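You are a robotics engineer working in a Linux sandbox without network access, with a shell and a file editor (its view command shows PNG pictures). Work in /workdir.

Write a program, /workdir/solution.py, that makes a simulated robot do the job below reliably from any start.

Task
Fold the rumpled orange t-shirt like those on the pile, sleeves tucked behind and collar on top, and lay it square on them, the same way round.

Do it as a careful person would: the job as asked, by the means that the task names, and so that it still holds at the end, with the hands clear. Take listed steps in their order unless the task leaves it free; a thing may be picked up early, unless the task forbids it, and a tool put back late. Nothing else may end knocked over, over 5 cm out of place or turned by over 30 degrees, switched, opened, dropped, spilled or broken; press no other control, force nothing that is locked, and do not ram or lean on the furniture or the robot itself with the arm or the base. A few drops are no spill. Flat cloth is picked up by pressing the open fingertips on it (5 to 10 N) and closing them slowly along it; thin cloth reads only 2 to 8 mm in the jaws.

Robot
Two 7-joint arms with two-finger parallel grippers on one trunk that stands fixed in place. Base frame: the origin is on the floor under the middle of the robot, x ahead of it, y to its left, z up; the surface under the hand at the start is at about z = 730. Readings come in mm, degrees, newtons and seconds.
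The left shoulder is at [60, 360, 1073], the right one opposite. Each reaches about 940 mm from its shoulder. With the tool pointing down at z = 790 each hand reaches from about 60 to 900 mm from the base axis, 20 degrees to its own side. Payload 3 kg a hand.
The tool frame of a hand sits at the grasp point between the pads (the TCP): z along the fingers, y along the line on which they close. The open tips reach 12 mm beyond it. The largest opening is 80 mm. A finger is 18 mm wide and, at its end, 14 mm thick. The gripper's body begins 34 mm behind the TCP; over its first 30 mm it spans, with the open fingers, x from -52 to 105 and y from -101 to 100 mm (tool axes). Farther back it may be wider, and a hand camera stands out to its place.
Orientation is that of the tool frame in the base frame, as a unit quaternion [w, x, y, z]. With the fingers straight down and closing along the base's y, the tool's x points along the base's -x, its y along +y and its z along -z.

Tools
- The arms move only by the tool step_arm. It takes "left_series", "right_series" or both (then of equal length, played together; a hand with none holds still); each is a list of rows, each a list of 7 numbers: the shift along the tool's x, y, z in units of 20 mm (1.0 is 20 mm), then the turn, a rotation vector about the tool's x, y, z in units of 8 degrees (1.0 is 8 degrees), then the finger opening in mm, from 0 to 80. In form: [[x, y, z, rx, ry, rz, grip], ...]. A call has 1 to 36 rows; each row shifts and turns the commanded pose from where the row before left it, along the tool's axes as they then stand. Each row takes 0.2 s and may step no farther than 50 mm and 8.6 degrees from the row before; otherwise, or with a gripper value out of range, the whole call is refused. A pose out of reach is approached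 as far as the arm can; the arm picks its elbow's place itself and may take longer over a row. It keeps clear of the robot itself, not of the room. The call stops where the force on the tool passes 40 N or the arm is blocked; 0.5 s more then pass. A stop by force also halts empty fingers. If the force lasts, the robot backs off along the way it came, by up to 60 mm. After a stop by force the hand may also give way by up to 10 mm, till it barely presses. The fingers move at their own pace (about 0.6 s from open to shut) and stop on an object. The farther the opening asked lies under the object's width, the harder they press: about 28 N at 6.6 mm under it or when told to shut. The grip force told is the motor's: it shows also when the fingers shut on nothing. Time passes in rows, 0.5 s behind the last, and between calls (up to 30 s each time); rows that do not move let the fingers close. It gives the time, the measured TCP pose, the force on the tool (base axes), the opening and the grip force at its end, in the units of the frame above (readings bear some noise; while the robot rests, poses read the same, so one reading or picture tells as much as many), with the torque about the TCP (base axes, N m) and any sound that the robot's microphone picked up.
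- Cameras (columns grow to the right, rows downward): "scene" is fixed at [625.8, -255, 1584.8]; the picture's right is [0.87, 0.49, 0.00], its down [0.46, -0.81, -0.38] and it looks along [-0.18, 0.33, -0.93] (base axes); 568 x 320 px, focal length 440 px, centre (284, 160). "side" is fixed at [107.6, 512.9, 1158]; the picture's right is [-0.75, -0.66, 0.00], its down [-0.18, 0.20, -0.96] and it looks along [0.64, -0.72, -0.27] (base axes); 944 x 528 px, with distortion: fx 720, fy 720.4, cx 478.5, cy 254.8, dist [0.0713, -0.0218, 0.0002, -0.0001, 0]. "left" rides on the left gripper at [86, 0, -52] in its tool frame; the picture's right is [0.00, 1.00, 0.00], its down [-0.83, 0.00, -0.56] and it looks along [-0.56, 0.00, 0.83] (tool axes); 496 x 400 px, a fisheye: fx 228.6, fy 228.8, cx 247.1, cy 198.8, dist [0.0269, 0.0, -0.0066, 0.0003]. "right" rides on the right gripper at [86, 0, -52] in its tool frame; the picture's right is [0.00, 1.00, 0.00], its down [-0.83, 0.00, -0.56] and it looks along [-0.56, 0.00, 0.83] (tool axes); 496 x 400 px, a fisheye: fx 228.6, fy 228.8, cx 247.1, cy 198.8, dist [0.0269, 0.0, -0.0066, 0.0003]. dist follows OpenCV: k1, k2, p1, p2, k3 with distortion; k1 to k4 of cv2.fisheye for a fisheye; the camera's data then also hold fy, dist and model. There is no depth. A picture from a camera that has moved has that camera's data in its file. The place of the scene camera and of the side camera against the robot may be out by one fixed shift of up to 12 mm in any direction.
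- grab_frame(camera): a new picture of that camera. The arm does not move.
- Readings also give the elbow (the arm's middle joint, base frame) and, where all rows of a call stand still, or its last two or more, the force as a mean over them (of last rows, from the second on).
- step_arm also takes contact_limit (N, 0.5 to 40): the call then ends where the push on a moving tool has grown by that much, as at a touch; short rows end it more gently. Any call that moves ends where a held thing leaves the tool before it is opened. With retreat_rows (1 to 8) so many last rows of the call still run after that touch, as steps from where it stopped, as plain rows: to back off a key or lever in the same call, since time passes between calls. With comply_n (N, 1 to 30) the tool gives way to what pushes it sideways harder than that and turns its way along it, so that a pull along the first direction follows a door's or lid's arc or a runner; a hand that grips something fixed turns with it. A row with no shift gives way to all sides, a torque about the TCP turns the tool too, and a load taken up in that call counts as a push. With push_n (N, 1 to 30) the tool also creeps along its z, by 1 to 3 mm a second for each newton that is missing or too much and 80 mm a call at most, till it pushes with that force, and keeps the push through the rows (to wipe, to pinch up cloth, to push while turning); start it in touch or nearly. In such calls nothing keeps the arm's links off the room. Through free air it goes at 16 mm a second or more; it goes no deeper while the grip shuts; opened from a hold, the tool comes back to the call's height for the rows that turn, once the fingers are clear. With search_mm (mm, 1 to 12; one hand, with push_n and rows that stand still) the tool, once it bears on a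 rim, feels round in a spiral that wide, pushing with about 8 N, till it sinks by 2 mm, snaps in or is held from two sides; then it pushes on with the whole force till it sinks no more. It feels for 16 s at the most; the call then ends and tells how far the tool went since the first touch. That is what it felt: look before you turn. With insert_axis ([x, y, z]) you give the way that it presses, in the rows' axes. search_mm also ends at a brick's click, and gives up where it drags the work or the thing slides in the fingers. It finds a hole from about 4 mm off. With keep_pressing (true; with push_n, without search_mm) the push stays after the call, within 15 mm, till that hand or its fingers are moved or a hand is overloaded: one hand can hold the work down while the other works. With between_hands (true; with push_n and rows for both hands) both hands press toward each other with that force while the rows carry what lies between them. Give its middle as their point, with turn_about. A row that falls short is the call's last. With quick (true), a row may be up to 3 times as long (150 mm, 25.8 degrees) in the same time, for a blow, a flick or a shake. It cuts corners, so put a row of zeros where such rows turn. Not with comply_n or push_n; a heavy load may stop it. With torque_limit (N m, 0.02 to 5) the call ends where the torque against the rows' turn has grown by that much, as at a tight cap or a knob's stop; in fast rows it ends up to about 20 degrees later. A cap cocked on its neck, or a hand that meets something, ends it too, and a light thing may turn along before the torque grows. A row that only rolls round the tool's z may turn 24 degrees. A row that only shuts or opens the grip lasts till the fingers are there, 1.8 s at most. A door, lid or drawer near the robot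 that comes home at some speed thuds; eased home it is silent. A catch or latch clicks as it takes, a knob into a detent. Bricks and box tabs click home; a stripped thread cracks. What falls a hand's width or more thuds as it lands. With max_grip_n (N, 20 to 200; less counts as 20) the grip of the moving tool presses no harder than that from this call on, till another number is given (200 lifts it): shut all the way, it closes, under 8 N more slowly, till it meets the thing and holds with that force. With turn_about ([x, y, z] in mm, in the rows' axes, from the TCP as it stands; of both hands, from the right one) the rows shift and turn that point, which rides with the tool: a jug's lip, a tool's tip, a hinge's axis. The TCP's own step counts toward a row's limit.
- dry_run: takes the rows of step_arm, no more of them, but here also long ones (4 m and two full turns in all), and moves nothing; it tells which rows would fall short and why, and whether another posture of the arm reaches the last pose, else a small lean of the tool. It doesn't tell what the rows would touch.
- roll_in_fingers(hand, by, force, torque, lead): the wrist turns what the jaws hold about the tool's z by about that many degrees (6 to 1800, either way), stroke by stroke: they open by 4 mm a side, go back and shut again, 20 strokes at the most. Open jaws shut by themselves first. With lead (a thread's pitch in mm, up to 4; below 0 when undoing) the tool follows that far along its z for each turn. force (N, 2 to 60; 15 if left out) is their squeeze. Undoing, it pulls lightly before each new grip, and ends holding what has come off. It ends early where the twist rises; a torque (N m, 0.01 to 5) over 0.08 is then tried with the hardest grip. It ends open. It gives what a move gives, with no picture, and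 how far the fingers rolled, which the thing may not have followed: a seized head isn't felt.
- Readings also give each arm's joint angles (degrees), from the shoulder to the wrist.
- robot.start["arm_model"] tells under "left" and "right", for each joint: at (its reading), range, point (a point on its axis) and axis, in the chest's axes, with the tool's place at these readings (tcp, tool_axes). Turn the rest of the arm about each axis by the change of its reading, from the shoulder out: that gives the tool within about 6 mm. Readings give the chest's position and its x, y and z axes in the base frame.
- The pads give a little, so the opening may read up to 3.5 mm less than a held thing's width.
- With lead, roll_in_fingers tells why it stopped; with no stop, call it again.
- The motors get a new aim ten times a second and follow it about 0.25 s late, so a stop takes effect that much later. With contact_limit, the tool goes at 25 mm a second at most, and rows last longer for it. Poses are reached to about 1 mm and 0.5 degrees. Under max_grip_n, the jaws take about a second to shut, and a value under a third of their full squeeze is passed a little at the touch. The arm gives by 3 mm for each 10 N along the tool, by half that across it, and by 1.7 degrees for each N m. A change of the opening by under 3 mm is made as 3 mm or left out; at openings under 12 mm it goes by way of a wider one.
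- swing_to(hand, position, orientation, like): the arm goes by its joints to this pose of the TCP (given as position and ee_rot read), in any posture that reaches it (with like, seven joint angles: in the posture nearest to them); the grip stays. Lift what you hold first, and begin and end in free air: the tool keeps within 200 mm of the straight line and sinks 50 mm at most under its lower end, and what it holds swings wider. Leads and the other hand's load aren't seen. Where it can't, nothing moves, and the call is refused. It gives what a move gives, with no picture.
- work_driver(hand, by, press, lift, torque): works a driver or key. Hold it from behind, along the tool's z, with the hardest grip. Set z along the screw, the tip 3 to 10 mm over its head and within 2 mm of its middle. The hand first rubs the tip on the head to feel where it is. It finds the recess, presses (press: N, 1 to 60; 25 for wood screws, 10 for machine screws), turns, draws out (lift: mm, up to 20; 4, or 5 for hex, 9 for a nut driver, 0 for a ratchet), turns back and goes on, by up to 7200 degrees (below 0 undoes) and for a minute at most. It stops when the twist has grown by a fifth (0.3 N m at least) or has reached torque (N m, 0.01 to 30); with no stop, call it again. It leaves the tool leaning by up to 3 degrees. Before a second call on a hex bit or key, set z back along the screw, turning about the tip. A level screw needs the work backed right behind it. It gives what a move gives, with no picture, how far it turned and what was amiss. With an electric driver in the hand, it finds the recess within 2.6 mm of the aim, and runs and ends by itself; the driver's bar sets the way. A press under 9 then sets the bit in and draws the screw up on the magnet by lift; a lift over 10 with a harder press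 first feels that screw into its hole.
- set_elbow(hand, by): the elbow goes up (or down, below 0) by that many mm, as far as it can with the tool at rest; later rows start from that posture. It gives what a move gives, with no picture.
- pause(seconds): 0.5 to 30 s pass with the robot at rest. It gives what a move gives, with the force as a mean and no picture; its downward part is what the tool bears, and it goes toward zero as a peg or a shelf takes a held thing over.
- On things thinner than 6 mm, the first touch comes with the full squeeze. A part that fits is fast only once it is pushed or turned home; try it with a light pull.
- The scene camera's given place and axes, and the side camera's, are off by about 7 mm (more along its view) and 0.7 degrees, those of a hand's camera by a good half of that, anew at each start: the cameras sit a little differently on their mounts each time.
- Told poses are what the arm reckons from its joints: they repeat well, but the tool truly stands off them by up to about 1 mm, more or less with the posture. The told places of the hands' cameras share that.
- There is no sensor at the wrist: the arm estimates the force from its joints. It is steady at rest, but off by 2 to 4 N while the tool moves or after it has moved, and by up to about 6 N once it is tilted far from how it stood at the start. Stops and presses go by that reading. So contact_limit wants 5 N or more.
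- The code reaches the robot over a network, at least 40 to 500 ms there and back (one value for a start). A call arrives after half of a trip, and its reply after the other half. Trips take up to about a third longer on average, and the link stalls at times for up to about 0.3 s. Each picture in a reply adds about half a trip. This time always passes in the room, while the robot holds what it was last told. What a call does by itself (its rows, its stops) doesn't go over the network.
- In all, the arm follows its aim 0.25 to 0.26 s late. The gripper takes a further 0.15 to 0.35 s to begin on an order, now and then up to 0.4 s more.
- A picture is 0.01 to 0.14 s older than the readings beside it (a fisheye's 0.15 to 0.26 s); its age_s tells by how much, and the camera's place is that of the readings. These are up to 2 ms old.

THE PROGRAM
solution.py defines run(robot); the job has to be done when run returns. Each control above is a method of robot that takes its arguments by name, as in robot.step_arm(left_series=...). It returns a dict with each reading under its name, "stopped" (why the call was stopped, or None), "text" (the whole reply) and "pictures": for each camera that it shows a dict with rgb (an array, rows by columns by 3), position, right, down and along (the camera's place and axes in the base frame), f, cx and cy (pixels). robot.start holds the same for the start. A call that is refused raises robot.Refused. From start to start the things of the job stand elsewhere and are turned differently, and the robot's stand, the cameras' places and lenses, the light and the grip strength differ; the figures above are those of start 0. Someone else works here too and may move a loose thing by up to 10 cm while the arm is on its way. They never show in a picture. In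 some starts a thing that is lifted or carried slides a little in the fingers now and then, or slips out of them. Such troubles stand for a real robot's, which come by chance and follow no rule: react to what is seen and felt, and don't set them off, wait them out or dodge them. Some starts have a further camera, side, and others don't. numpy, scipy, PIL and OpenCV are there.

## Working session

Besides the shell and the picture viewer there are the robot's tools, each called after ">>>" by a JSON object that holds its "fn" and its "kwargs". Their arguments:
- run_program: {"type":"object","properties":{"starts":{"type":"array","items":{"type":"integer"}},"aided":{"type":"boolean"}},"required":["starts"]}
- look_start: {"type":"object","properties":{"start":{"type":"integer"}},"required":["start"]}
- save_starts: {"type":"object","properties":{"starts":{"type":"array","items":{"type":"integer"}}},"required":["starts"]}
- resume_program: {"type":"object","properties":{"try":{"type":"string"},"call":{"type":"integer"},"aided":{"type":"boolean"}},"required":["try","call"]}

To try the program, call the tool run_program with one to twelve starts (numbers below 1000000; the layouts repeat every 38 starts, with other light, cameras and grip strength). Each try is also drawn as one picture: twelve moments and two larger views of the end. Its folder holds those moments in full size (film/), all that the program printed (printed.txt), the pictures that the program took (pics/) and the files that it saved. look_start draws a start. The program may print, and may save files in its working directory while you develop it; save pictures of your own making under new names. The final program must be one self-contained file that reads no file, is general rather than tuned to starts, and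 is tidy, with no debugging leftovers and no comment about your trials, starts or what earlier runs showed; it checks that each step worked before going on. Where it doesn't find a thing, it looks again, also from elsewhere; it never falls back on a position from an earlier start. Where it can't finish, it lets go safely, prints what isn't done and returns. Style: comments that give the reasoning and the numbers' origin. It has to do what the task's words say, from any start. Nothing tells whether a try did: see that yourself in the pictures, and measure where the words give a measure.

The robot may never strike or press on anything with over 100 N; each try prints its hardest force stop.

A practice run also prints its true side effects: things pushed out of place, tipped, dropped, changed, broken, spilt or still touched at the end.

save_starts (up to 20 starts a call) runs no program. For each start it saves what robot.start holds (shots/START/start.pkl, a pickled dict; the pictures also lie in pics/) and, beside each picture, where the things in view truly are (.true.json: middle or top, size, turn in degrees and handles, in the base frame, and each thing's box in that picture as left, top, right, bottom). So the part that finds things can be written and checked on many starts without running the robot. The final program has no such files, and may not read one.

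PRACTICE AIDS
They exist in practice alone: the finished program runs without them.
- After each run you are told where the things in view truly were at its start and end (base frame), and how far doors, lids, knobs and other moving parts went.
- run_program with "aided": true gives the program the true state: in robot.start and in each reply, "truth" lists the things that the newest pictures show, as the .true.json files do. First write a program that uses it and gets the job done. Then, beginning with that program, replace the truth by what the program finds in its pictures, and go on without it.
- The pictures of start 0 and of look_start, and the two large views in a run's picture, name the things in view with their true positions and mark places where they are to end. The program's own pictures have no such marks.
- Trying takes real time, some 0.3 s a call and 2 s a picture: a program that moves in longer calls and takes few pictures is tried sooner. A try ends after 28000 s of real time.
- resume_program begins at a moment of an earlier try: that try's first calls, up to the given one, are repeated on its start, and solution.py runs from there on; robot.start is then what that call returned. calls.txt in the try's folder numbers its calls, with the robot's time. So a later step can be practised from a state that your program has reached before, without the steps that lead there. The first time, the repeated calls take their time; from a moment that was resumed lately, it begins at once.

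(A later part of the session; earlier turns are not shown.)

View /workdir/view/a.jpg

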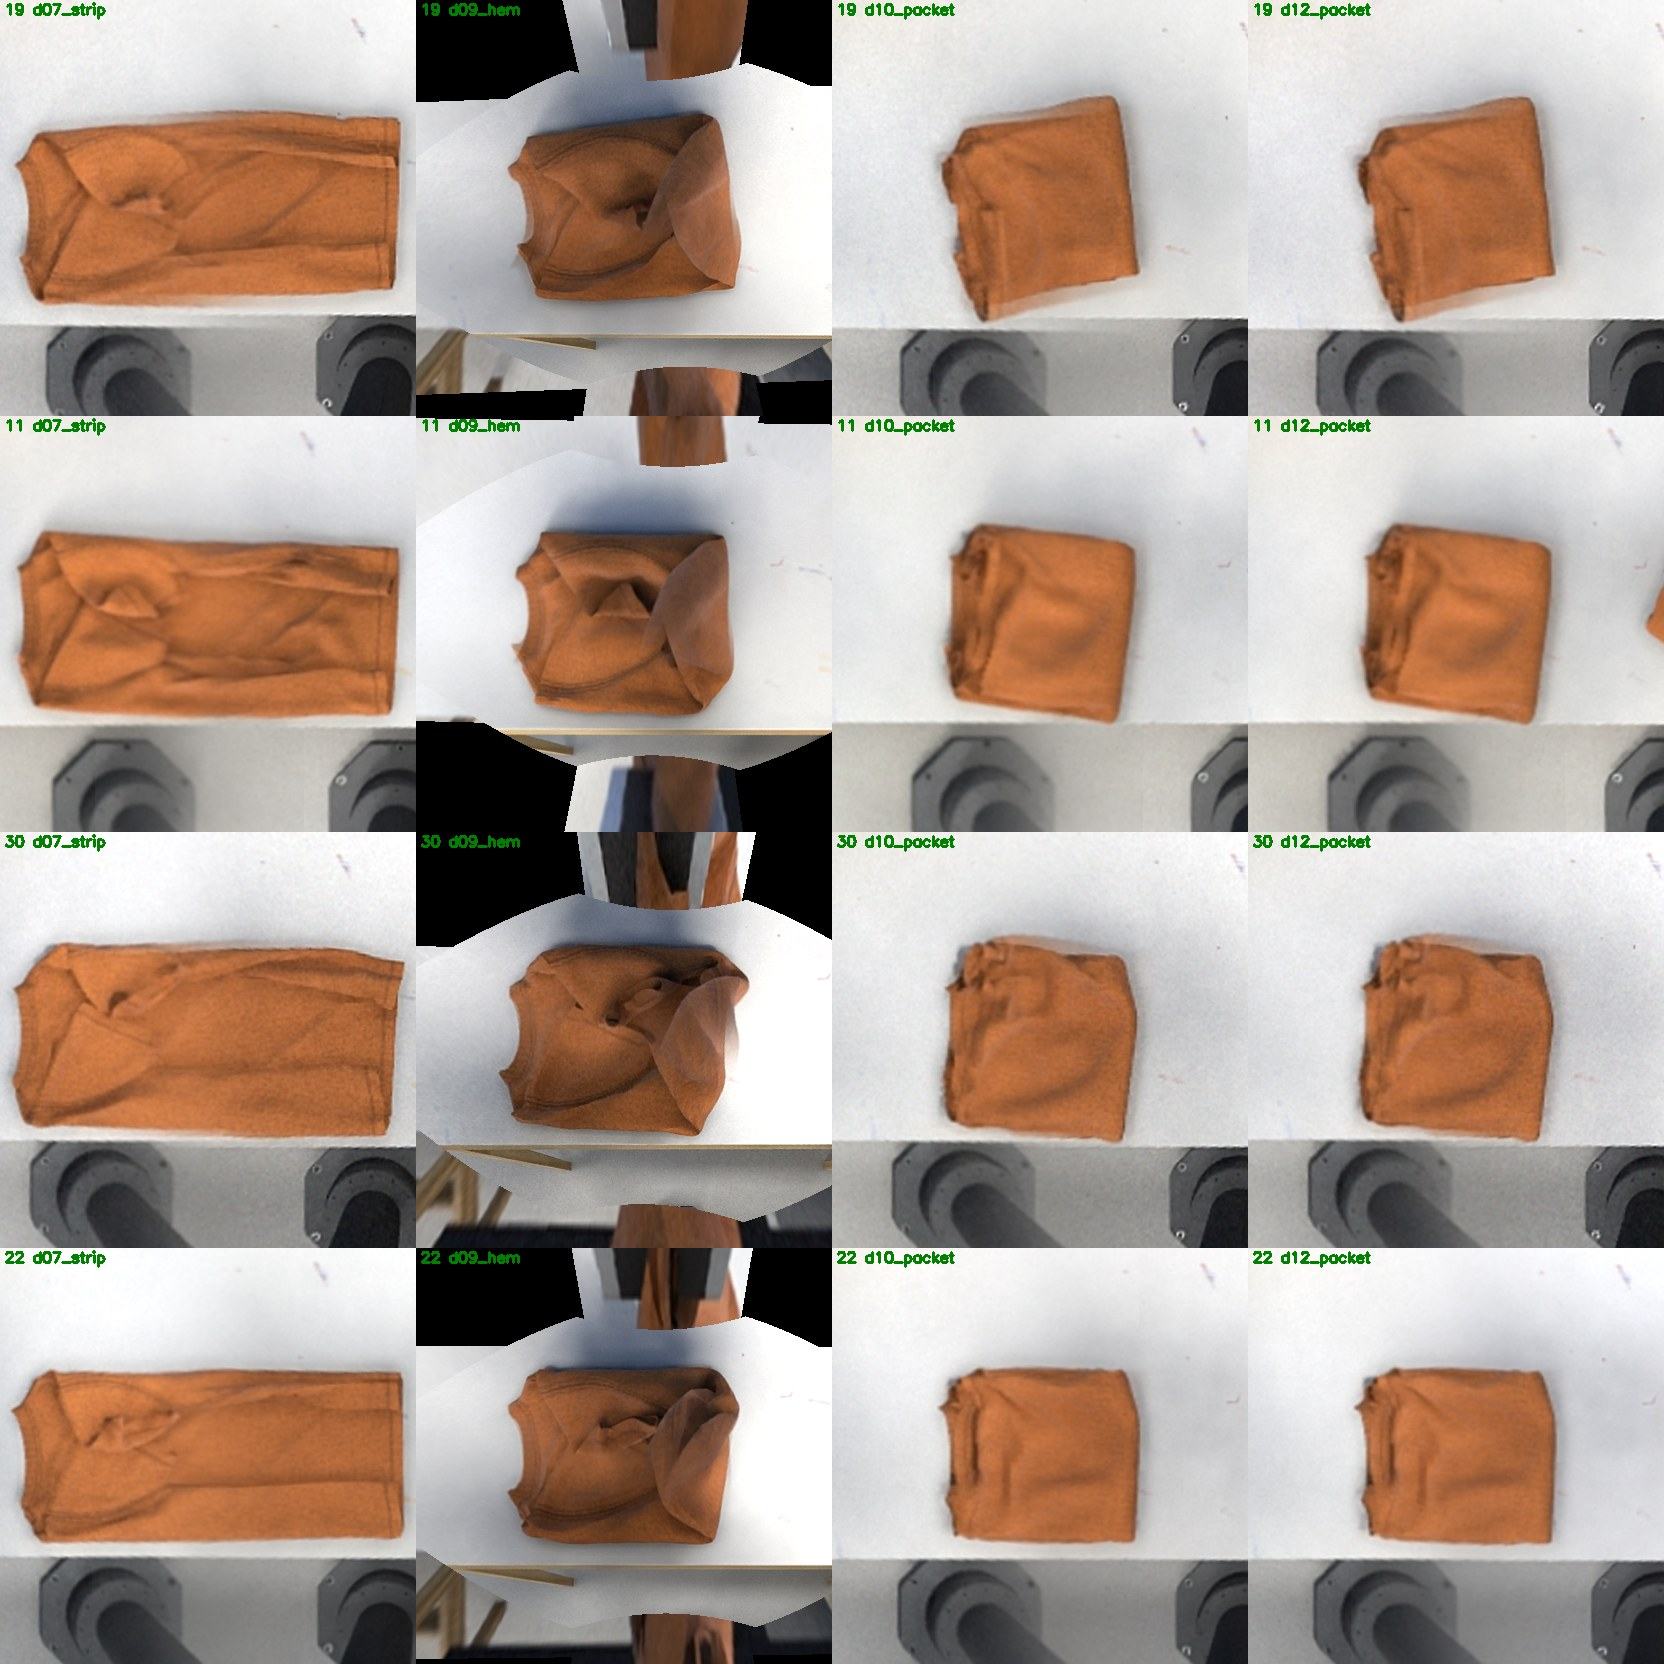

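```bash
cd /workdir && wc -l src/*.py && cat src/c_job.py
```

```text
  275 src/a_motion.py
   84 src/b2_shape.py
  167 src/b3_finding.py
  142 src/b_vision.py
  588 src/c_job.py
   55 src/z_dev.py
 1311 total


# ---------------------------------------------------------------- the job

SIDES = {0: (125, -1.5), 90: (108, -4.0), 180: (131, 2.5), -90: (114, 3.0), -41: (131, 0.0), 139: (131, 0.0)}


def across_reach(x, radius):
    """How far past the robot's middle a hand gets at that x, within that radius of its shoulder."""
    return np.sqrt(radius ** 2 - (x - SHOULDER["left"][0]) ** 2) - SHOULDER["left"][1]


def radius(hand, points):
    """Level distance from a hand's shoulder. Upright at the table, a hand works from 290 to 790 mm."""
    return np.linalg.norm(np.asarray(points) - SHOULDER[hand][:2], axis=-1)


def abreast(middle, z, angle, roll, half, skew=0.0, rise=0.0):
    """Both hands side by side, facing that way and closing along it, their cameras outward. Roll swings
    the fingers ahead; skew puts the left hand ahead and the right one behind, rise above and below."""
    return {h: dict(xy=middle + OUT[h] * (half * way(angle + 90) + skew * way(angle)), z=z + rise * OUT[h],
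                    roll=roll * OUT[h], yaw=wrap(angle - 90 * OUT[h], -60 * OUT[h])) for h in HANDS}


class Job:
    def __init__(self, robot):
        self.arms = Arms(robot)
        self.near = None                # x of the table's near edge
        self.pile = None
        self.yc = 100.0                 # y of the open shirt's middle
        self.home = None                # where the pile belongs, while it stands elsewhere
        self.stacked = False

    # ------------------------------------------------------------ places

    @property
    def xn(self):
        """Near edge of the open shirt. The work keeps to the table's front 430 mm; the basket is behind."""
        return self.near + np.clip(330 - self.near, 30, 48)

    @property
    def y_limit(self):
        """How far left both hands can work side by side: far out the right one's reach sets that, and
        near the robot the left arm's foot."""
        return min(across_reach(self.xn + 20, 840), 0.7 * self.xn + 6)

    # ------------------------------------------------------------ looking

    def overview(self, x, y, z=400.0):
        self.arms.travel({h: dict(x=x, y=y + 200 * OUT[h], z=TABLE + z, yaw=-90 * OUT[h], pitch=-5, roll=0, grip=80)
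                          for h in HANDS}, TABLE + 150)
        return [self.arms.picture(h) for h in HANDS]

    def survey(self):
        """Look over the whole table, from farther right and left too if its edge or the pile does not show."""
        for y in (0, -150, 120):
            self.arms.travel({h: dict(x=480, y=y - 70 + 260 * OUT[h], z=TABLE + 490, yaw=0, pitch=-5, roll=0, grip=80) for h in HANDS})
            cameras = [self.arms.picture(h) for h in HANDS] + self.overview(500, y, 470)
            self.near = self.near or find_edge(cameras[2:])
            spot = None if self.pile is None else self.pile.origin
            self.pile = find_pile(cameras[1], spot) or find_pile(cameras[3], spot) or find_pile(cameras[0], spot) or self.pile
            if self.near and self.pile:
                self.yc = max(self.pile.leftmost() + 95 + LENGTH / 2, 130, 0.37 * self.xn)
                log('near', self.near, 'pile', self.pile.origin.round(), round(self.pile.angle, 1), 'yc', round(self.yc), 'xn', self.xn)
                return cameras
        raise Trouble("the pile or the table's edge does not show")

    def shirt_in(self, cameras, height):
        """The plan view, and the mask of the cloth that lies beside the pile."""
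        corners = self.pile.box(PILE_SIZE + 8)
        plan = Plan(cameras, TABLE + height, np.vstack([np.column_stack([corners, [z] * 4]) for z in (TABLE, PILE_TOP - 6)]))
        things = [mask for mask in (opened(m, 5) for m in plan.garments()) if area(mask) > 20000]    # a heap covers 50000
        if not things:
            raise Trouble("the shirt does not show")
        return plan, max(things, key=area)

    def look(self, y, height, tag='look'):
        plan, mask = self.shirt_in(self.overview(max(self.xn + 125, 440), y), height)
        dbg(tag, plan, masks=[mask])
        if tag in ('strip', 'packet'): snap(tag)
        return plan, mask

    def over_pile(self, spot):
        """A picture from straight above: at this pitch the camera is 63 mm behind the fingers."""
        self.arms.travel({"right": dict(xy=np.clip(spot + [0, -20], [400, -900], [800, 0]), z=TABLE + 340, yaw=90, pitch=-20, roll=0, grip=80)})
        return self.arms.picture("right")

    def locate_pile(self, spot):
        for shift in ((0, 0), (-60, -90), (60, 90)):
            pile = find_pile(self.over_pile(spot + shift), spot)
            if pile is not None:
                log('pile', pile.origin.round(), round(pile.angle, 1))
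                self.pile = pile
                return
        raise Trouble("the pile does not show")

    def stack_outline(self, spot):
        """The pile by its outline alone, as a shirt on it hides its print."""
        mask = stack_mask(Plan([self.over_pile(spot)], PILE_TOP), spot)
        middle, _, angle = cv2.minAreaRect(points_of(mask).astype(np.float32))
        return Frame(middle, wrap(angle, self.pile.angle, 90))

    # ------------------------------------------------------------ handling

    def park(self, hand):
        self.arms.travel({hand: dict(x=430, y=560 * OUT[hand], z=TABLE + 400, yaw=-90 * OUT[hand], pitch=0, roll=0)})

    def pinch(self, stances, opening=44.0, surface=TABLE + 3.0, approach=True, least=(1.2, 1.2), feel=2):
        """Press the open fingertips on the cloth and close them. From the pile's height down they
        go slowly, so that nothing is hit hard should it have been moved under them. They then
        feel for the cloth for some rows, sinking by about 3 mm in each."""
        arms = self.arms
        z = surface + TIP
        down = {h: {"grip": opening, **stances[h]} for h in stances}
        arms.move({h: [dict(down[h], z=z + 130)] * approach + [dict(down[h], z=z + 48)] for h in down}, ease=1)
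        for enough in (least, least, (1.2, 1.2)):
            low = {h: z + 1 + (down[h]["grip"] / 2 + 7) * abs(arms.axes(h)[2, 1]) + 9 * abs(arms.axes(h)[2, 0]) for h in down}
            arms.move({h: [dict(z=low[h])] for h in down}, pace=10, ease=1)
            if arms.script is not None:
                return
            try:
                arms.rows({h: [{}] * feel + [dict(grip=0), {}] for h in down}, push_n=7.0)
            except Trouble:
                # Fingertips that scrape the bare table can trip the force stop; they close without pressing then.
                arms.rows({h: [dict(grip=0), {}] for h in down})
            log('pinched', {h: arms.opening(h) for h in down})
            down = {h: dict(s, grip=min(s["grip"] + 12, 80)) for h, s in down.items()
                    if not enough[HANDS.index(h)] <= arms.opening(h) < 15}
            if not down:
                return
            arms.move({h: [dict(z=z + 12, grip=s["grip"]), dict(s, z=z + 24)] for h, s in down.items()}, wait=2)
        raise Trouble("a pinch caught nothing")

    def release(self, hands, opening=36.0):
        self.arms.move({h: [dict(grip=opening)] for h in hands})

    def set_aside(self, hand):
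        """Let the shirt that hangs from this hand down on the free part of the table."""
        arms = self.arms
        free = dict(x=max(self.near + 220, 450), y=self.yc, z=TABLE + 520, yaw=-90 * OUT[hand], pitch=0, roll=0)
        arms.travel({hand: free}, TABLE + 420, upright=False)
        arms.move({hand: [dict(z=TABLE + 90)]}, ease=2)
        self.release([hand], 60)
        arms.move({hand: [dict(z=TABLE + 250)]})

    def let_go(self):
        """After a mishap: one hand puts down whatever is still held, and both end open and clear."""
        arms = self.arms
        keeper = next((h for h in HANDS if arms.holds(h)), None)
        for hand in sorted(HANDS, key=lambda h: h == keeper):
            for step in ([self.set_aside] if hand == keeper else []) + [lambda h: self.release([h], 60), self.park]:
                with contextlib.suppress(Trouble):
                    step(hand)

    # ------------------------------------------------------------ opening the shirt

    def find_shirt(self):
        """The shirt's mask and its leftmost tip. From the pile, or from beyond the left hand's reach,
        the right hand fetches it first."""
        for _ in range(3):
            cameras = self.survey()
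            try:
                plan, shirt = self.shirt_in(cameras, 8)
            except Trouble:
                spot = self.pile.place(60, 0)
            else:
                rim, middle = outline(shirt), points_of(shirt).mean(0)
                tip = rim[np.argmax((rim - middle)[:, 1] + 0.5 * np.linalg.norm(rim - middle, axis=1))]
                dbg('heap', plan, [tip], masks=[shirt])
                if radius("left", tip) < 840:
                    return shirt, tip
                spot = middle
            self.park("left")
            self.pinch({"right": stance("right", spot, 45, PILE_TOP)}, 60, PILE_TOP + 10, feel=18)
            self.set_aside("right")
        raise Trouble("the shirt does not show")

    def draw_out(self, tip, shirt):
        """The left hand lifts the shirt by a tip, so that the corner farthest from it hangs lowest, and
        lays that corner out on the table. Gives the corner, the cloth's mask and the corner's level
        distance from the hand."""
        arms, T = self.arms, TABLE
        direction = tip_direction(shirt, tip)
        self.park("right")
        self.pinch({"left": stance("left", tip - 20 * direction, wrap(heading(direction), -70, 180))})
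        x, y = max(self.near + 180, 450), max(self.pile.leftmost() + 70, -150)
        arms.move({"left": [dict(xy=(tip + points_of(shirt).mean(0)) / 2, z=T + 250, pitch=0), dict(x=x, y=y, z=T + 600, yaw=0)]},
                  ease=2, wait=2)
        arms.move({"left": [dict(y=y + 20, z=T + 560), dict(y=y + 190, z=T + 495), dict(y=y + 480, z=T + 290)],
                   "right": [{}, {}, dict(x=x, y=y + 60, z=T + 330, yaw=90, pitch=-15)]}, ease=2)
        try:
            plan, shirt = self.shirt_in([arms.picture("right")], 4)
        except Trouble:
            return tip, shirt, 0.0
        rim = outline(shirt)
        distances = np.linalg.norm(rim - arms.at("left")[:2], axis=1) * (rim[:, 1] < y + 330)
        log('tail', rim[np.argmax(distances)], round(distances.max()))
        dbg('tail', plan, [rim[np.argmax(distances)]], masks=[shirt])
        return rim[np.argmax(distances)], shirt, min(distances.max(), 408)

    def lay_diagonal(self, tail, shirt, span):
        """The right hand takes the tail too, both lay the shirt down toward the robot, and the left
        one lets go to look at it."""
        arms, T = self.arms, TABLE
        direction = tip_direction(shirt, tail)
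        self.pinch({"right": stance("right", tail - 22 * direction, wrap(heading(direction) + 90, 0, 180))})
        xn, y, half = self.xn, self.yc + 20, (span + 92) / 2
        x0 = min(xn + 380, 890)
        arms.move({"left": [dict(z=T + 400), dict(x=x0, y=y + half, yaw=-90)],
                   "right": [dict(z=T + 200, pitch=0), dict(x=x0, y=y - half, z=T + 400, yaw=0)]}, ease=2, wait=2)
        arms.move({h: [dict(x=x0 - 110, z=T + 335), dict(x=xn + 10, z=T + 70)] for h in HANDS}, ease=2)
        arms.move({"left": [dict(y=y + half - 15, z=T + 35)], "right": [dict(z=T + 50)]})
        self.release(["left"], 50)
        arms.travel({"left": dict(x=max(xn + 170, 450), y=y + 90, z=T + 400, pitch=-10, grip=80)}, T + 150)
        plan, shirt = self.shirt_in([arms.picture("left")], 6)
        lie = Lie(shirt)
        log('diagonal', round(lie.score), round(lie.angle))
        dbg('diag', plan, [lie.place(52, 120)], polys=[CUT @ turned(lie.angle).T + lie.origin])
        return lie

    def open_up(self, shirt, tip):
        """Get a sleeve's tip into the left hand and the hem's corner opposite into the right one. Those
        two lie farthest apart, so going from lowest point to lowest point ends at them. Then the left
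        hand changes to the shoulder on the corner's side."""
        arms = self.arms
        for _ in range(8):
            if _S['attempt'] and _ == 4: raise KeyError('enough')
            tail, shirt, span = self.draw_out(tip, shirt)
            if span > 230:
                lie = self.lay_diagonal(tail, shirt, span)
                if span > 378 and lie.score > 400 and abs(wrap(lie.angle + 135)) < 25:
                    self.pinch({"left": stance("left", lie.place(52, 120), wrap(lie.angle, -90, 180))})
                    return self.hang_and_lay(span, 52, corner=True)
            else:
                arms.move({"left": [dict(y=arms.aim["left"][1] + 120, z=TABLE + 60)]}, ease=2)
            self.release([h for h in HANDS if arms.aim[h][6] == 0], 50)
            _, shirt = self.look(self.yc, 6, 'again')
            tips = [p for p in Lie(shirt).sleeve_tips() if p[0] < self.near + 330 and radius("left", p) < 800]
            log('again', tips)
            tip = min(tips or outline(shirt), key=lambda point: point[1])
        raise Trouble("the shirt does not open")

    def hang_and_lay(self, span, top, corner=False):
        """Hang the shirt by one side and lay it down toward the robot. The hands are span apart, the left
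        one that far below the collar. With corner, the right one holds the hem's very corner."""
        arms, T, xn = self.arms, TABLE, self.xn
        y = {"left": self.yc + LENGTH / 2 - top, "right": self.yc + LENGTH / 2 - top - span}
        # The sleeve hangs 395 mm low; it is dragged a little, which straightens it.
        x0 = {h: min(xn + 465, 60 + np.sqrt(890 ** 2 - (y[h] - SHOULDER[h][1]) ** 2)) for h in HANDS}
        rise, pitch = {"left": 0, "right": 25 * corner}, {"left": 0, "right": 30 * corner}
        roll = {h: np.clip((radius(h, [xn, y[h]]) - 310) / 5, 0, 0 if corner else 20) * OUT[h] for h in HANDS}
        arms.move({h: [dict(z=T + 130), dict(x=x0[h] - 130, y=y[h], z=T + 415 + rise[h], yaw=-90 * OUT[h], pitch=pitch[h]),
                       dict(x=x0[h])] for h in HANDS}, ease=2, wait=3)
        arms.move({h: [dict(x=x0[h] - 10, z=T + 395 + rise[h]), dict(x=xn + 45, z=T + 50 + rise[h] / 2, pitch=pitch[h] / 2),
                       dict(x=xn + 8 - rise[h] / 2, z=T + 28, roll=roll[h], pitch=0)] for h in HANDS}, ease=2)
        self.release(HANDS)

    def turn_over(self, line, top):
        """Hanging by its far side, the shirt drops its pleats. It comes down on its other face, with
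        what lay beyond the pinches folded on top."""

        along = line["left"] - line["right"]
        stances = {h: stance(h, line[h], wrap(heading(along), -90 * OUT[h], 180)) for h in HANDS}
        stances["right"]["roll"] = 3 * np.sign(along @ way(stances["right"]["yaw"] + 90))

        def act():
< truncated lines 275-312 >
...0, z=T + 72, xy=edge.place(along, end + 8))

        def act():
            lean = level_pitch("left", [*spots["left"], T + TIP], yaws["left"], 15)[0]
            self.pinch({"left": dict(xy=spots["left"], yaw=yaws["left"], pitch=lean, roll=0),
                        "right": stance("right", spots["right"], yaws["right"])}, 36)
            arms.move(steps, pace=20, ease=1)
            self.release(HANDS, 30)
            if high:
                arms.move({"left": [dict(xy=edge.place(level, landing - 40), z=T + 72)]}, pace=15)
            arms.move({h: [dict(z=T + 85)] for h in HANDS}, pace=20)

        arms.perform(act)

    def follow(self, stops, **options):
        self.arms.move({h: [stop[h] for stop in stops] for h in HANDS}, **options)

    def pinch_abreast(self, grip, opening, surface, feel=2):
        """So close together, the hands lean apart as far as their reach allows. Near the robot the
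        left one does the leaning, as the right one's wrist would line up with its forearm."""
        right = np.clip(0.13 * (grip["right"]["xy"][0] - 370), 0, 20)
        lean = {"left": min(28 - right, 20), "right": right}
        grip = {h: dict(g, grip=opening, pitch=level_pitch(h, [*g["xy"], TABLE + 20], g["yaw"], lean[h])[0]) for h, g in grip.items()}
        log('abreast', {h: (g['xy'].round().tolist(), g['pitch']) for h, g in grip.items()})
        self.arms.move({h: [dict(grip[h], xy=grip[h]["xy"] + [0, 110 * OUT[h]], z=surface + 215), dict(grip[h], z=surface + 95)]
                        for h in HANDS})
        self.pinch(grip, opening, surface, approach=False, least=(3.4, 3.4), feel=feel)

    def part(self):
        """Take the hands up, and the left one aside."""
        aim = self.arms.aim
        self.arms.move({h: [dict(z=aim[h][2] + 80), dict(y=aim[h][1] + 150 * (h == "left"), z=TABLE + 220, roll=0)] for h in HANDS})

    def fold_in_half(self, strip):
        """Bring the hem over onto the shoulders. On the way the strip is drawn to the right, till both
        hands reach those. Gives the y of the packet."""
        arms, T, angle = self.arms, TABLE, strip.angle - 180
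        opening = 58
        half = np.clip(strip.widths[0] / 2 - 22, 78, 90)
        start, skew = far_end(strip.mask, strip, half)
        start += opening / 2 - 10
        collar = min(strip.length / 2, self.y_limit + 45 - strip.origin[1])
        top = collar - 352
        log('half collar', strip.place(collar, 0).round(), 'drawn', round(strip.length / 2 - collar), 'skew', round(skew))

        def at(s, z, roll=0, face=0):
            return abreast(strip.place(s, 0), T + z, angle, roll, half, face * skew, (face == 0) * skew)

        def act():
            self.pinch_abreast(at(start, 17, -5, 1), opening, T + 4)
            self.follow([at(start + 0.35 * (top - start), 150, 0, 1), at(top, 227), at(collar - 195, 180)], pace=25, ease=2)
            end = collar
            if arms.script is None:
                plan, mask = self.shirt_in([arms.picture(h) for h in HANDS], 6)
                end = max(strip.local(edge_point(mask, strip.place(collar - 120, t), strip.along))[0] for t in range(-70, 71, 7))
                dbg('hem', plan, [strip.place(end, 0)], masks=[mask])
                log('half seen', round(end - collar))
                if abs(end - collar) > 90:
                    raise Trouble("the collar is not where it was drawn to")
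            land = end - opening + 9
            self.follow([at(end - 150, 160), at(land - 25, 85, 8, -1), at(land, 38, 14, -1)], pace=22, ease=2)
            self.release(HANDS, 60)
            self.follow([at(land + 10, 42, 0, -1), at(land + 60, 38, 0, -1)], pace=15)
            self.part()

        arms.perform(act, elbow=0.5)
        return strip.place(collar, 0)[1] - 120

    def carry(self, packet):
        """The packet lies face down. Lifted by its fold, it hangs with the collar lowest, and is turned
        and brought over the pile's far edge."""
        T, pile, angle = TABLE, self.pile, packet.angle - 180
        inset = (11, 17)[V(2, 2)]
        half = packet.widths[0] / 2 - inset
        start, skew = far_end(packet.mask, packet, half)
        free = packet.length / 2 - start - 38
        log('variant carry inset', inset, 'half', round(half), 'free', round(free), 'skew', round(skew))
        lifted, over, turn = packet.place(start + 44, 0), pile.place(124, 0), wrap(pile.angle - angle)

        def act():
            self.pinch_abreast(abreast(packet.place(start + 14, 0), T + 17, angle, -6, half, skew), 48, T + 8)
            self.follow([abreast(lifted, T + free + 40, angle, 0, half + 1, 0, skew)]
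                        + [abreast(lifted + k * (over - lifted), PILE_TOP + free + 45, angle + k * turn, 0, half + 1, 0, skew)
                           for k in np.linspace(0, 1, 7)], pace=30, ease=2, wait=4)
            self.lay_down(free, half + 1, skew)

        self.arms.perform(act, elbow=0.5)

    def lay_down(self, free, half, skew):
        """The collar comes down at the pile's far edge, and the hands draw the fold to its near edge.
        Free is the length that hangs below the fingers, and skew how much more of it under the left hand."""
        end = 97 - free

        def at(s, z, roll, hanging=0):
            return abreast(self.pile.place(s, 0), PILE_TOP + z, self.pile.angle, roll, half, (hanging - 1) * skew, hanging * skew)

        if self.arms.script is None: snap('carry')
        self.follow([at(124, free + 22, 0, 1), at(end + 14, 44, 12), at(end, 33, 14)], pace=20, ease=1)
        self.release(HANDS, 60)
        self.stacked = self.stacked or self.arms.script is None
        # The pinches leave ridges standing; the open fingers roll them out over the fold.
        self.follow([at(end - 10, 48, 0), at(end - 60, 39, 0)], pace=15)
        self.part()

    def lay_again(self, stack):
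        """Lift the shirt by the corners of its fold, so that it hangs smooth, and lay it down anew."""
        pile, Z = self.pile, PILE_TOP
        right, left = (side_line(stack.mask, pile, sign, [-90, 70]) for sign in (-1, 1))
        fold, shoulders = (left + right) / 2 + [0, stack.neck[1] / 2]       # the pile's own edge halves what the outline shows
        own = Frame(pile.place(0, fold + 0.45 * (shoulders - fold)), pile.angle + heading([200, shoulders - fold]))
        half = (left - right)[0] / 2 - (12, 18)[(V(2, 4) + _S['again']) % 2]
        start, skew = far_end(stack.mask, own, half)
        free = stack.neck[0] + 12 - start - 40
        log('variant again half', round(half), 'mid', round(fold), round(shoulders), 'start', round(start), 'free', round(free), 'skew', round(skew))

        def act():
            self.pinch_abreast(abreast(own.place(start + 16, 0), Z + 17, own.angle, 0, half, skew), 48, Z, 4)
            self.follow([abreast(pile.place(s, 0), Z + z, pile.angle, 0, half + 1, 0, -skew)
                         for s, z in ((start + 66, 150), (70, free + 20), (124, free + 45))], pace=25, ease=2, wait=4)
            self.lay_down(free, half + 1, -skew)

        self.arms.perform(act, elbow=0.5)

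    def look_at_stack(self):
        self.park("left")
        picture = self.over_pile(self.pile.origin)
        dbg('end', Plan([picture], TABLE + 62), polys=[self.pile.box()])
        snap('end')
        return Stack(picture, self.pile)

    def check_stack(self):
        self.stacked = False
        stack = self.look_at_stack()
        for _S['again'] in range(2):
            self.lay_again(stack)
            stack = self.look_at_stack()
        self.stacked = False
        log('ATTEMPT END')
        raise Trouble("the shirt does not lie neatly on the pile: " + stack.worst)

    # ------------------------------------------------------------ sliding the pile

    def stroke(self, pile, side, distance, tilt):
        """A shove from the side that lies that many degrees round from the pile's collar: the better
        hand for it, the mm of reach that it lacks, its first and last place, and the pile after it."""
        outward = way(pile.angle + side)
        touch = pile.origin + outward * (SIDES[side][0] + TIP * np.sin(np.radians(tilt)))
        places = np.column_stack([touch + np.outer([30, -distance], outward), [TABLE + TIP + (12 if side % 90 else 2.5 + tilt / 15)] * 2])
        fingers = attitude(heading(-outward), tilt, 0.0)[:, 2]
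        lack = {h: -ease_of_reach(h, places, fingers).min() for h in HANDS}
        lack["left"] += 1 + max(-200 - places[:, 1].min(), 0)       # farther over, its forearm meets the trunk
        lack = {h: lack[h] + 5 * max(lack[h] - 50, 0) for h in HANDS}   # leaning more, the hand's body meets the pile
        hand = min(lack, key=lack.get)
        return hand, lack[hand], places, Frame(pile.origin - distance * outward, pile.angle)

    def after(self, legs):
        return Frame(self.pile.origin - sum(d * way(self.pile.angle + side) for side, d in legs), self.pile.angle)

    def route(self, choices, fault, tilt):
        """The cheapest of those lists of shoves; fault rates where the pile ends, in mm."""
        best = (np.inf, None)
        for cost, legs in sorted((20 * fault(self.after(legs)) + sum(d + 70 for _, d in legs), legs) for legs in choices):
            if cost >= best[0]:
                break
            pile = self.pile
            for leg in legs:
                _, lack, _, pile = self.stroke(pile, *leg, tilt)
                cost += 10 * (lack + max(self.near + 70 - pile.origin[0], 0))
            best = min(best, (cost, legs))
        log('route', round(best[0]), best[1])
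        return best[1]

    def shove(self, side, distance, tilt=0.0):
        """Slide the pile with both open fingertips; at the far right corner, that goes between them.
        Gives where the pile should be then."""
        arms = self.arms
        hand, lack, (first, last), after = self.stroke(self.pile, side, distance, tilt)
        log('shove', side, round(distance), hand, round(lack), first.round())
        push = unit(last - first)[:2]
        yaw = wrap(heading(push), -45 * OUT[hand], 180) - SIDES[side][1] + np.clip(self.home.angle - self.pile.angle, -5, 5)

        def act():
            arms.move({hand: [dict(xy=first[:2], z=TABLE + 200, yaw=yaw, pitch=tilt * np.sign(way(yaw) @ push), roll=0, grip=80),
                              dict(z=TABLE + 75)]}, pace=30, ease=1)
            arms.move({hand: [dict(z=first[2])]}, pace=10)
            arms.move({hand: [dict(xy=last[:2])]}, pace=12, ease=1)
            arms.move({hand: [dict(xy=last[:2] - 25 * push, z=last[2] + 10), dict(z=TABLE + 200)]})

        if hand == "left":
            self.park("right")
        try:
            arms.perform(act, [hand])
        except Trouble as trouble:
            log('shove trouble', trouble)
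            arms.move({hand: [dict(xy=arms.at(hand)[:2] - 15 * push, z=arms.at(hand)[2] + 15), dict(z=TABLE + 200)]})
        if hand == "left":
            self.park("left")
        return after.origin

    def way_in(self, strip_y):
        """The shoves that slide the pile as little as is needed for both hands to work over it."""
        shoves = [(side, d) for side in SIDES for d in range(40, 300, 20)]
        choices = [[]] + [[a] for a in shoves] + [[a, b] for a in shoves for b in shoves if a[0] != b[0]]

        def fault(pile):
            left, right = pile.place(-90, 80), pile.place(-90, -85)
            along, across = pile.local(self.pile.origin)
            back = max(radius("right", pile.place(-160, t)) for t in (0, across)) if along > 18 else np.inf
            missing = [radius("left", pile.place(124, 89)) - 910, 295 - radius("right", right), 335 - back,
                       (left - right) @ unit(SHOULDER["right"][:2] - right) - 95,
                       pile.leftmost() + 80 - strip_y, self.near + 100 - pile.origin[0]]
            slack = 15.0 * np.any(pile.origin != self.pile.origin)
            return np.sum(np.maximum(np.add(missing, slack), 0))

        return self.route(choices, fault, 0.0)

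    def bring_pile(self, packet):
        self.park("left")
        self.locate_pile(self.pile.origin)
        for _ in range(4):
            legs = self.way_in(points_of(packet.mask)[:, 1].min())
            if not legs:
                return
            self.home = self.home or self.pile
            self.locate_pile(self.shove(*legs[0]))

    def return_pile(self):
        """Slide the pile back to within 18 mm of where it stood."""
        if self.home is None:
            return
        self.park("left")
        seen = self.stack_outline(self.pile.origin)
        bias, twist = self.pile.origin - seen.origin, self.pile.angle - seen.angle
        for _ in range(7):
            along, across = self.pile.local(self.home.origin)
            log('return', round(along), round(across), round(self.pile.angle - self.home.angle, 1))
            a, b = (180 if along > 0 else 0, abs(along)), (90 if across < 0 else -90, abs(across))
            legs = self.route([[], [a], [b], [a, b], [b, a]], lambda p: max(np.linalg.norm(p.origin - self.home.origin) - 18, 0), 15.0)
            if not legs:
                self.home = None
                return
            self.pile = Frame(self.shove(*legs[0], 15.0), self.pile.angle)
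            seen = self.stack_outline(self.pile.origin)
            self.pile = Frame(seen.origin + bias, seen.angle + twist)
        if np.linalg.norm(self.pile.origin - self.home.origin) > 35:
            raise Trouble("the pile does not slide back to its place")
        self.home = None

    # ------------------------------------------------------------ all of it

    def work(self):
        if not self.stacked:
            shirt, tip = self.find_shirt()
            if self.home is not None and self.pile.origin[1] > self.home.origin[1]:
                self.return_pile()
                shirt, tip = self.find_shirt()
            self.open_up(shirt, tip)
            if _S['attempt']: raise KeyError('opened')
            self.fold_far_side(self.fold_near_side())
            y = self.fold_in_half(Folded(*self.look(self.yc, 12, 'strip'), 474))
            self.bring_pile(Folded(*self.look(y, 12, 'packet'), 242))
            self.carry(Folded(*self.look(y, 12, 'packet'), 242))
        self.check_stack()
        if self.home is not None:
            self.return_pile()
            self.check_stack()


def run(robot):
    job = Job(robot)
    for _S['attempt'] in range(ATTEMPTS()):
        try:
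            job.work()
            print("The shirt lies folded on the pile.")
            return
        except Trouble as trouble:
            log('TROUBLE', trouble, [f.name for f in _tb.extract_tb(trouble.__traceback__)])
            print("Setback:", str(trouble)[:90])
            job.let_go()
    with contextlib.suppress(Trouble):
        job.return_pile()
    if not job.stacked:
        print("Not done: the shirt does not lie folded on the pile.")
    if job.home is not None:
        print("Not done: the pile is not back in its place.")
```

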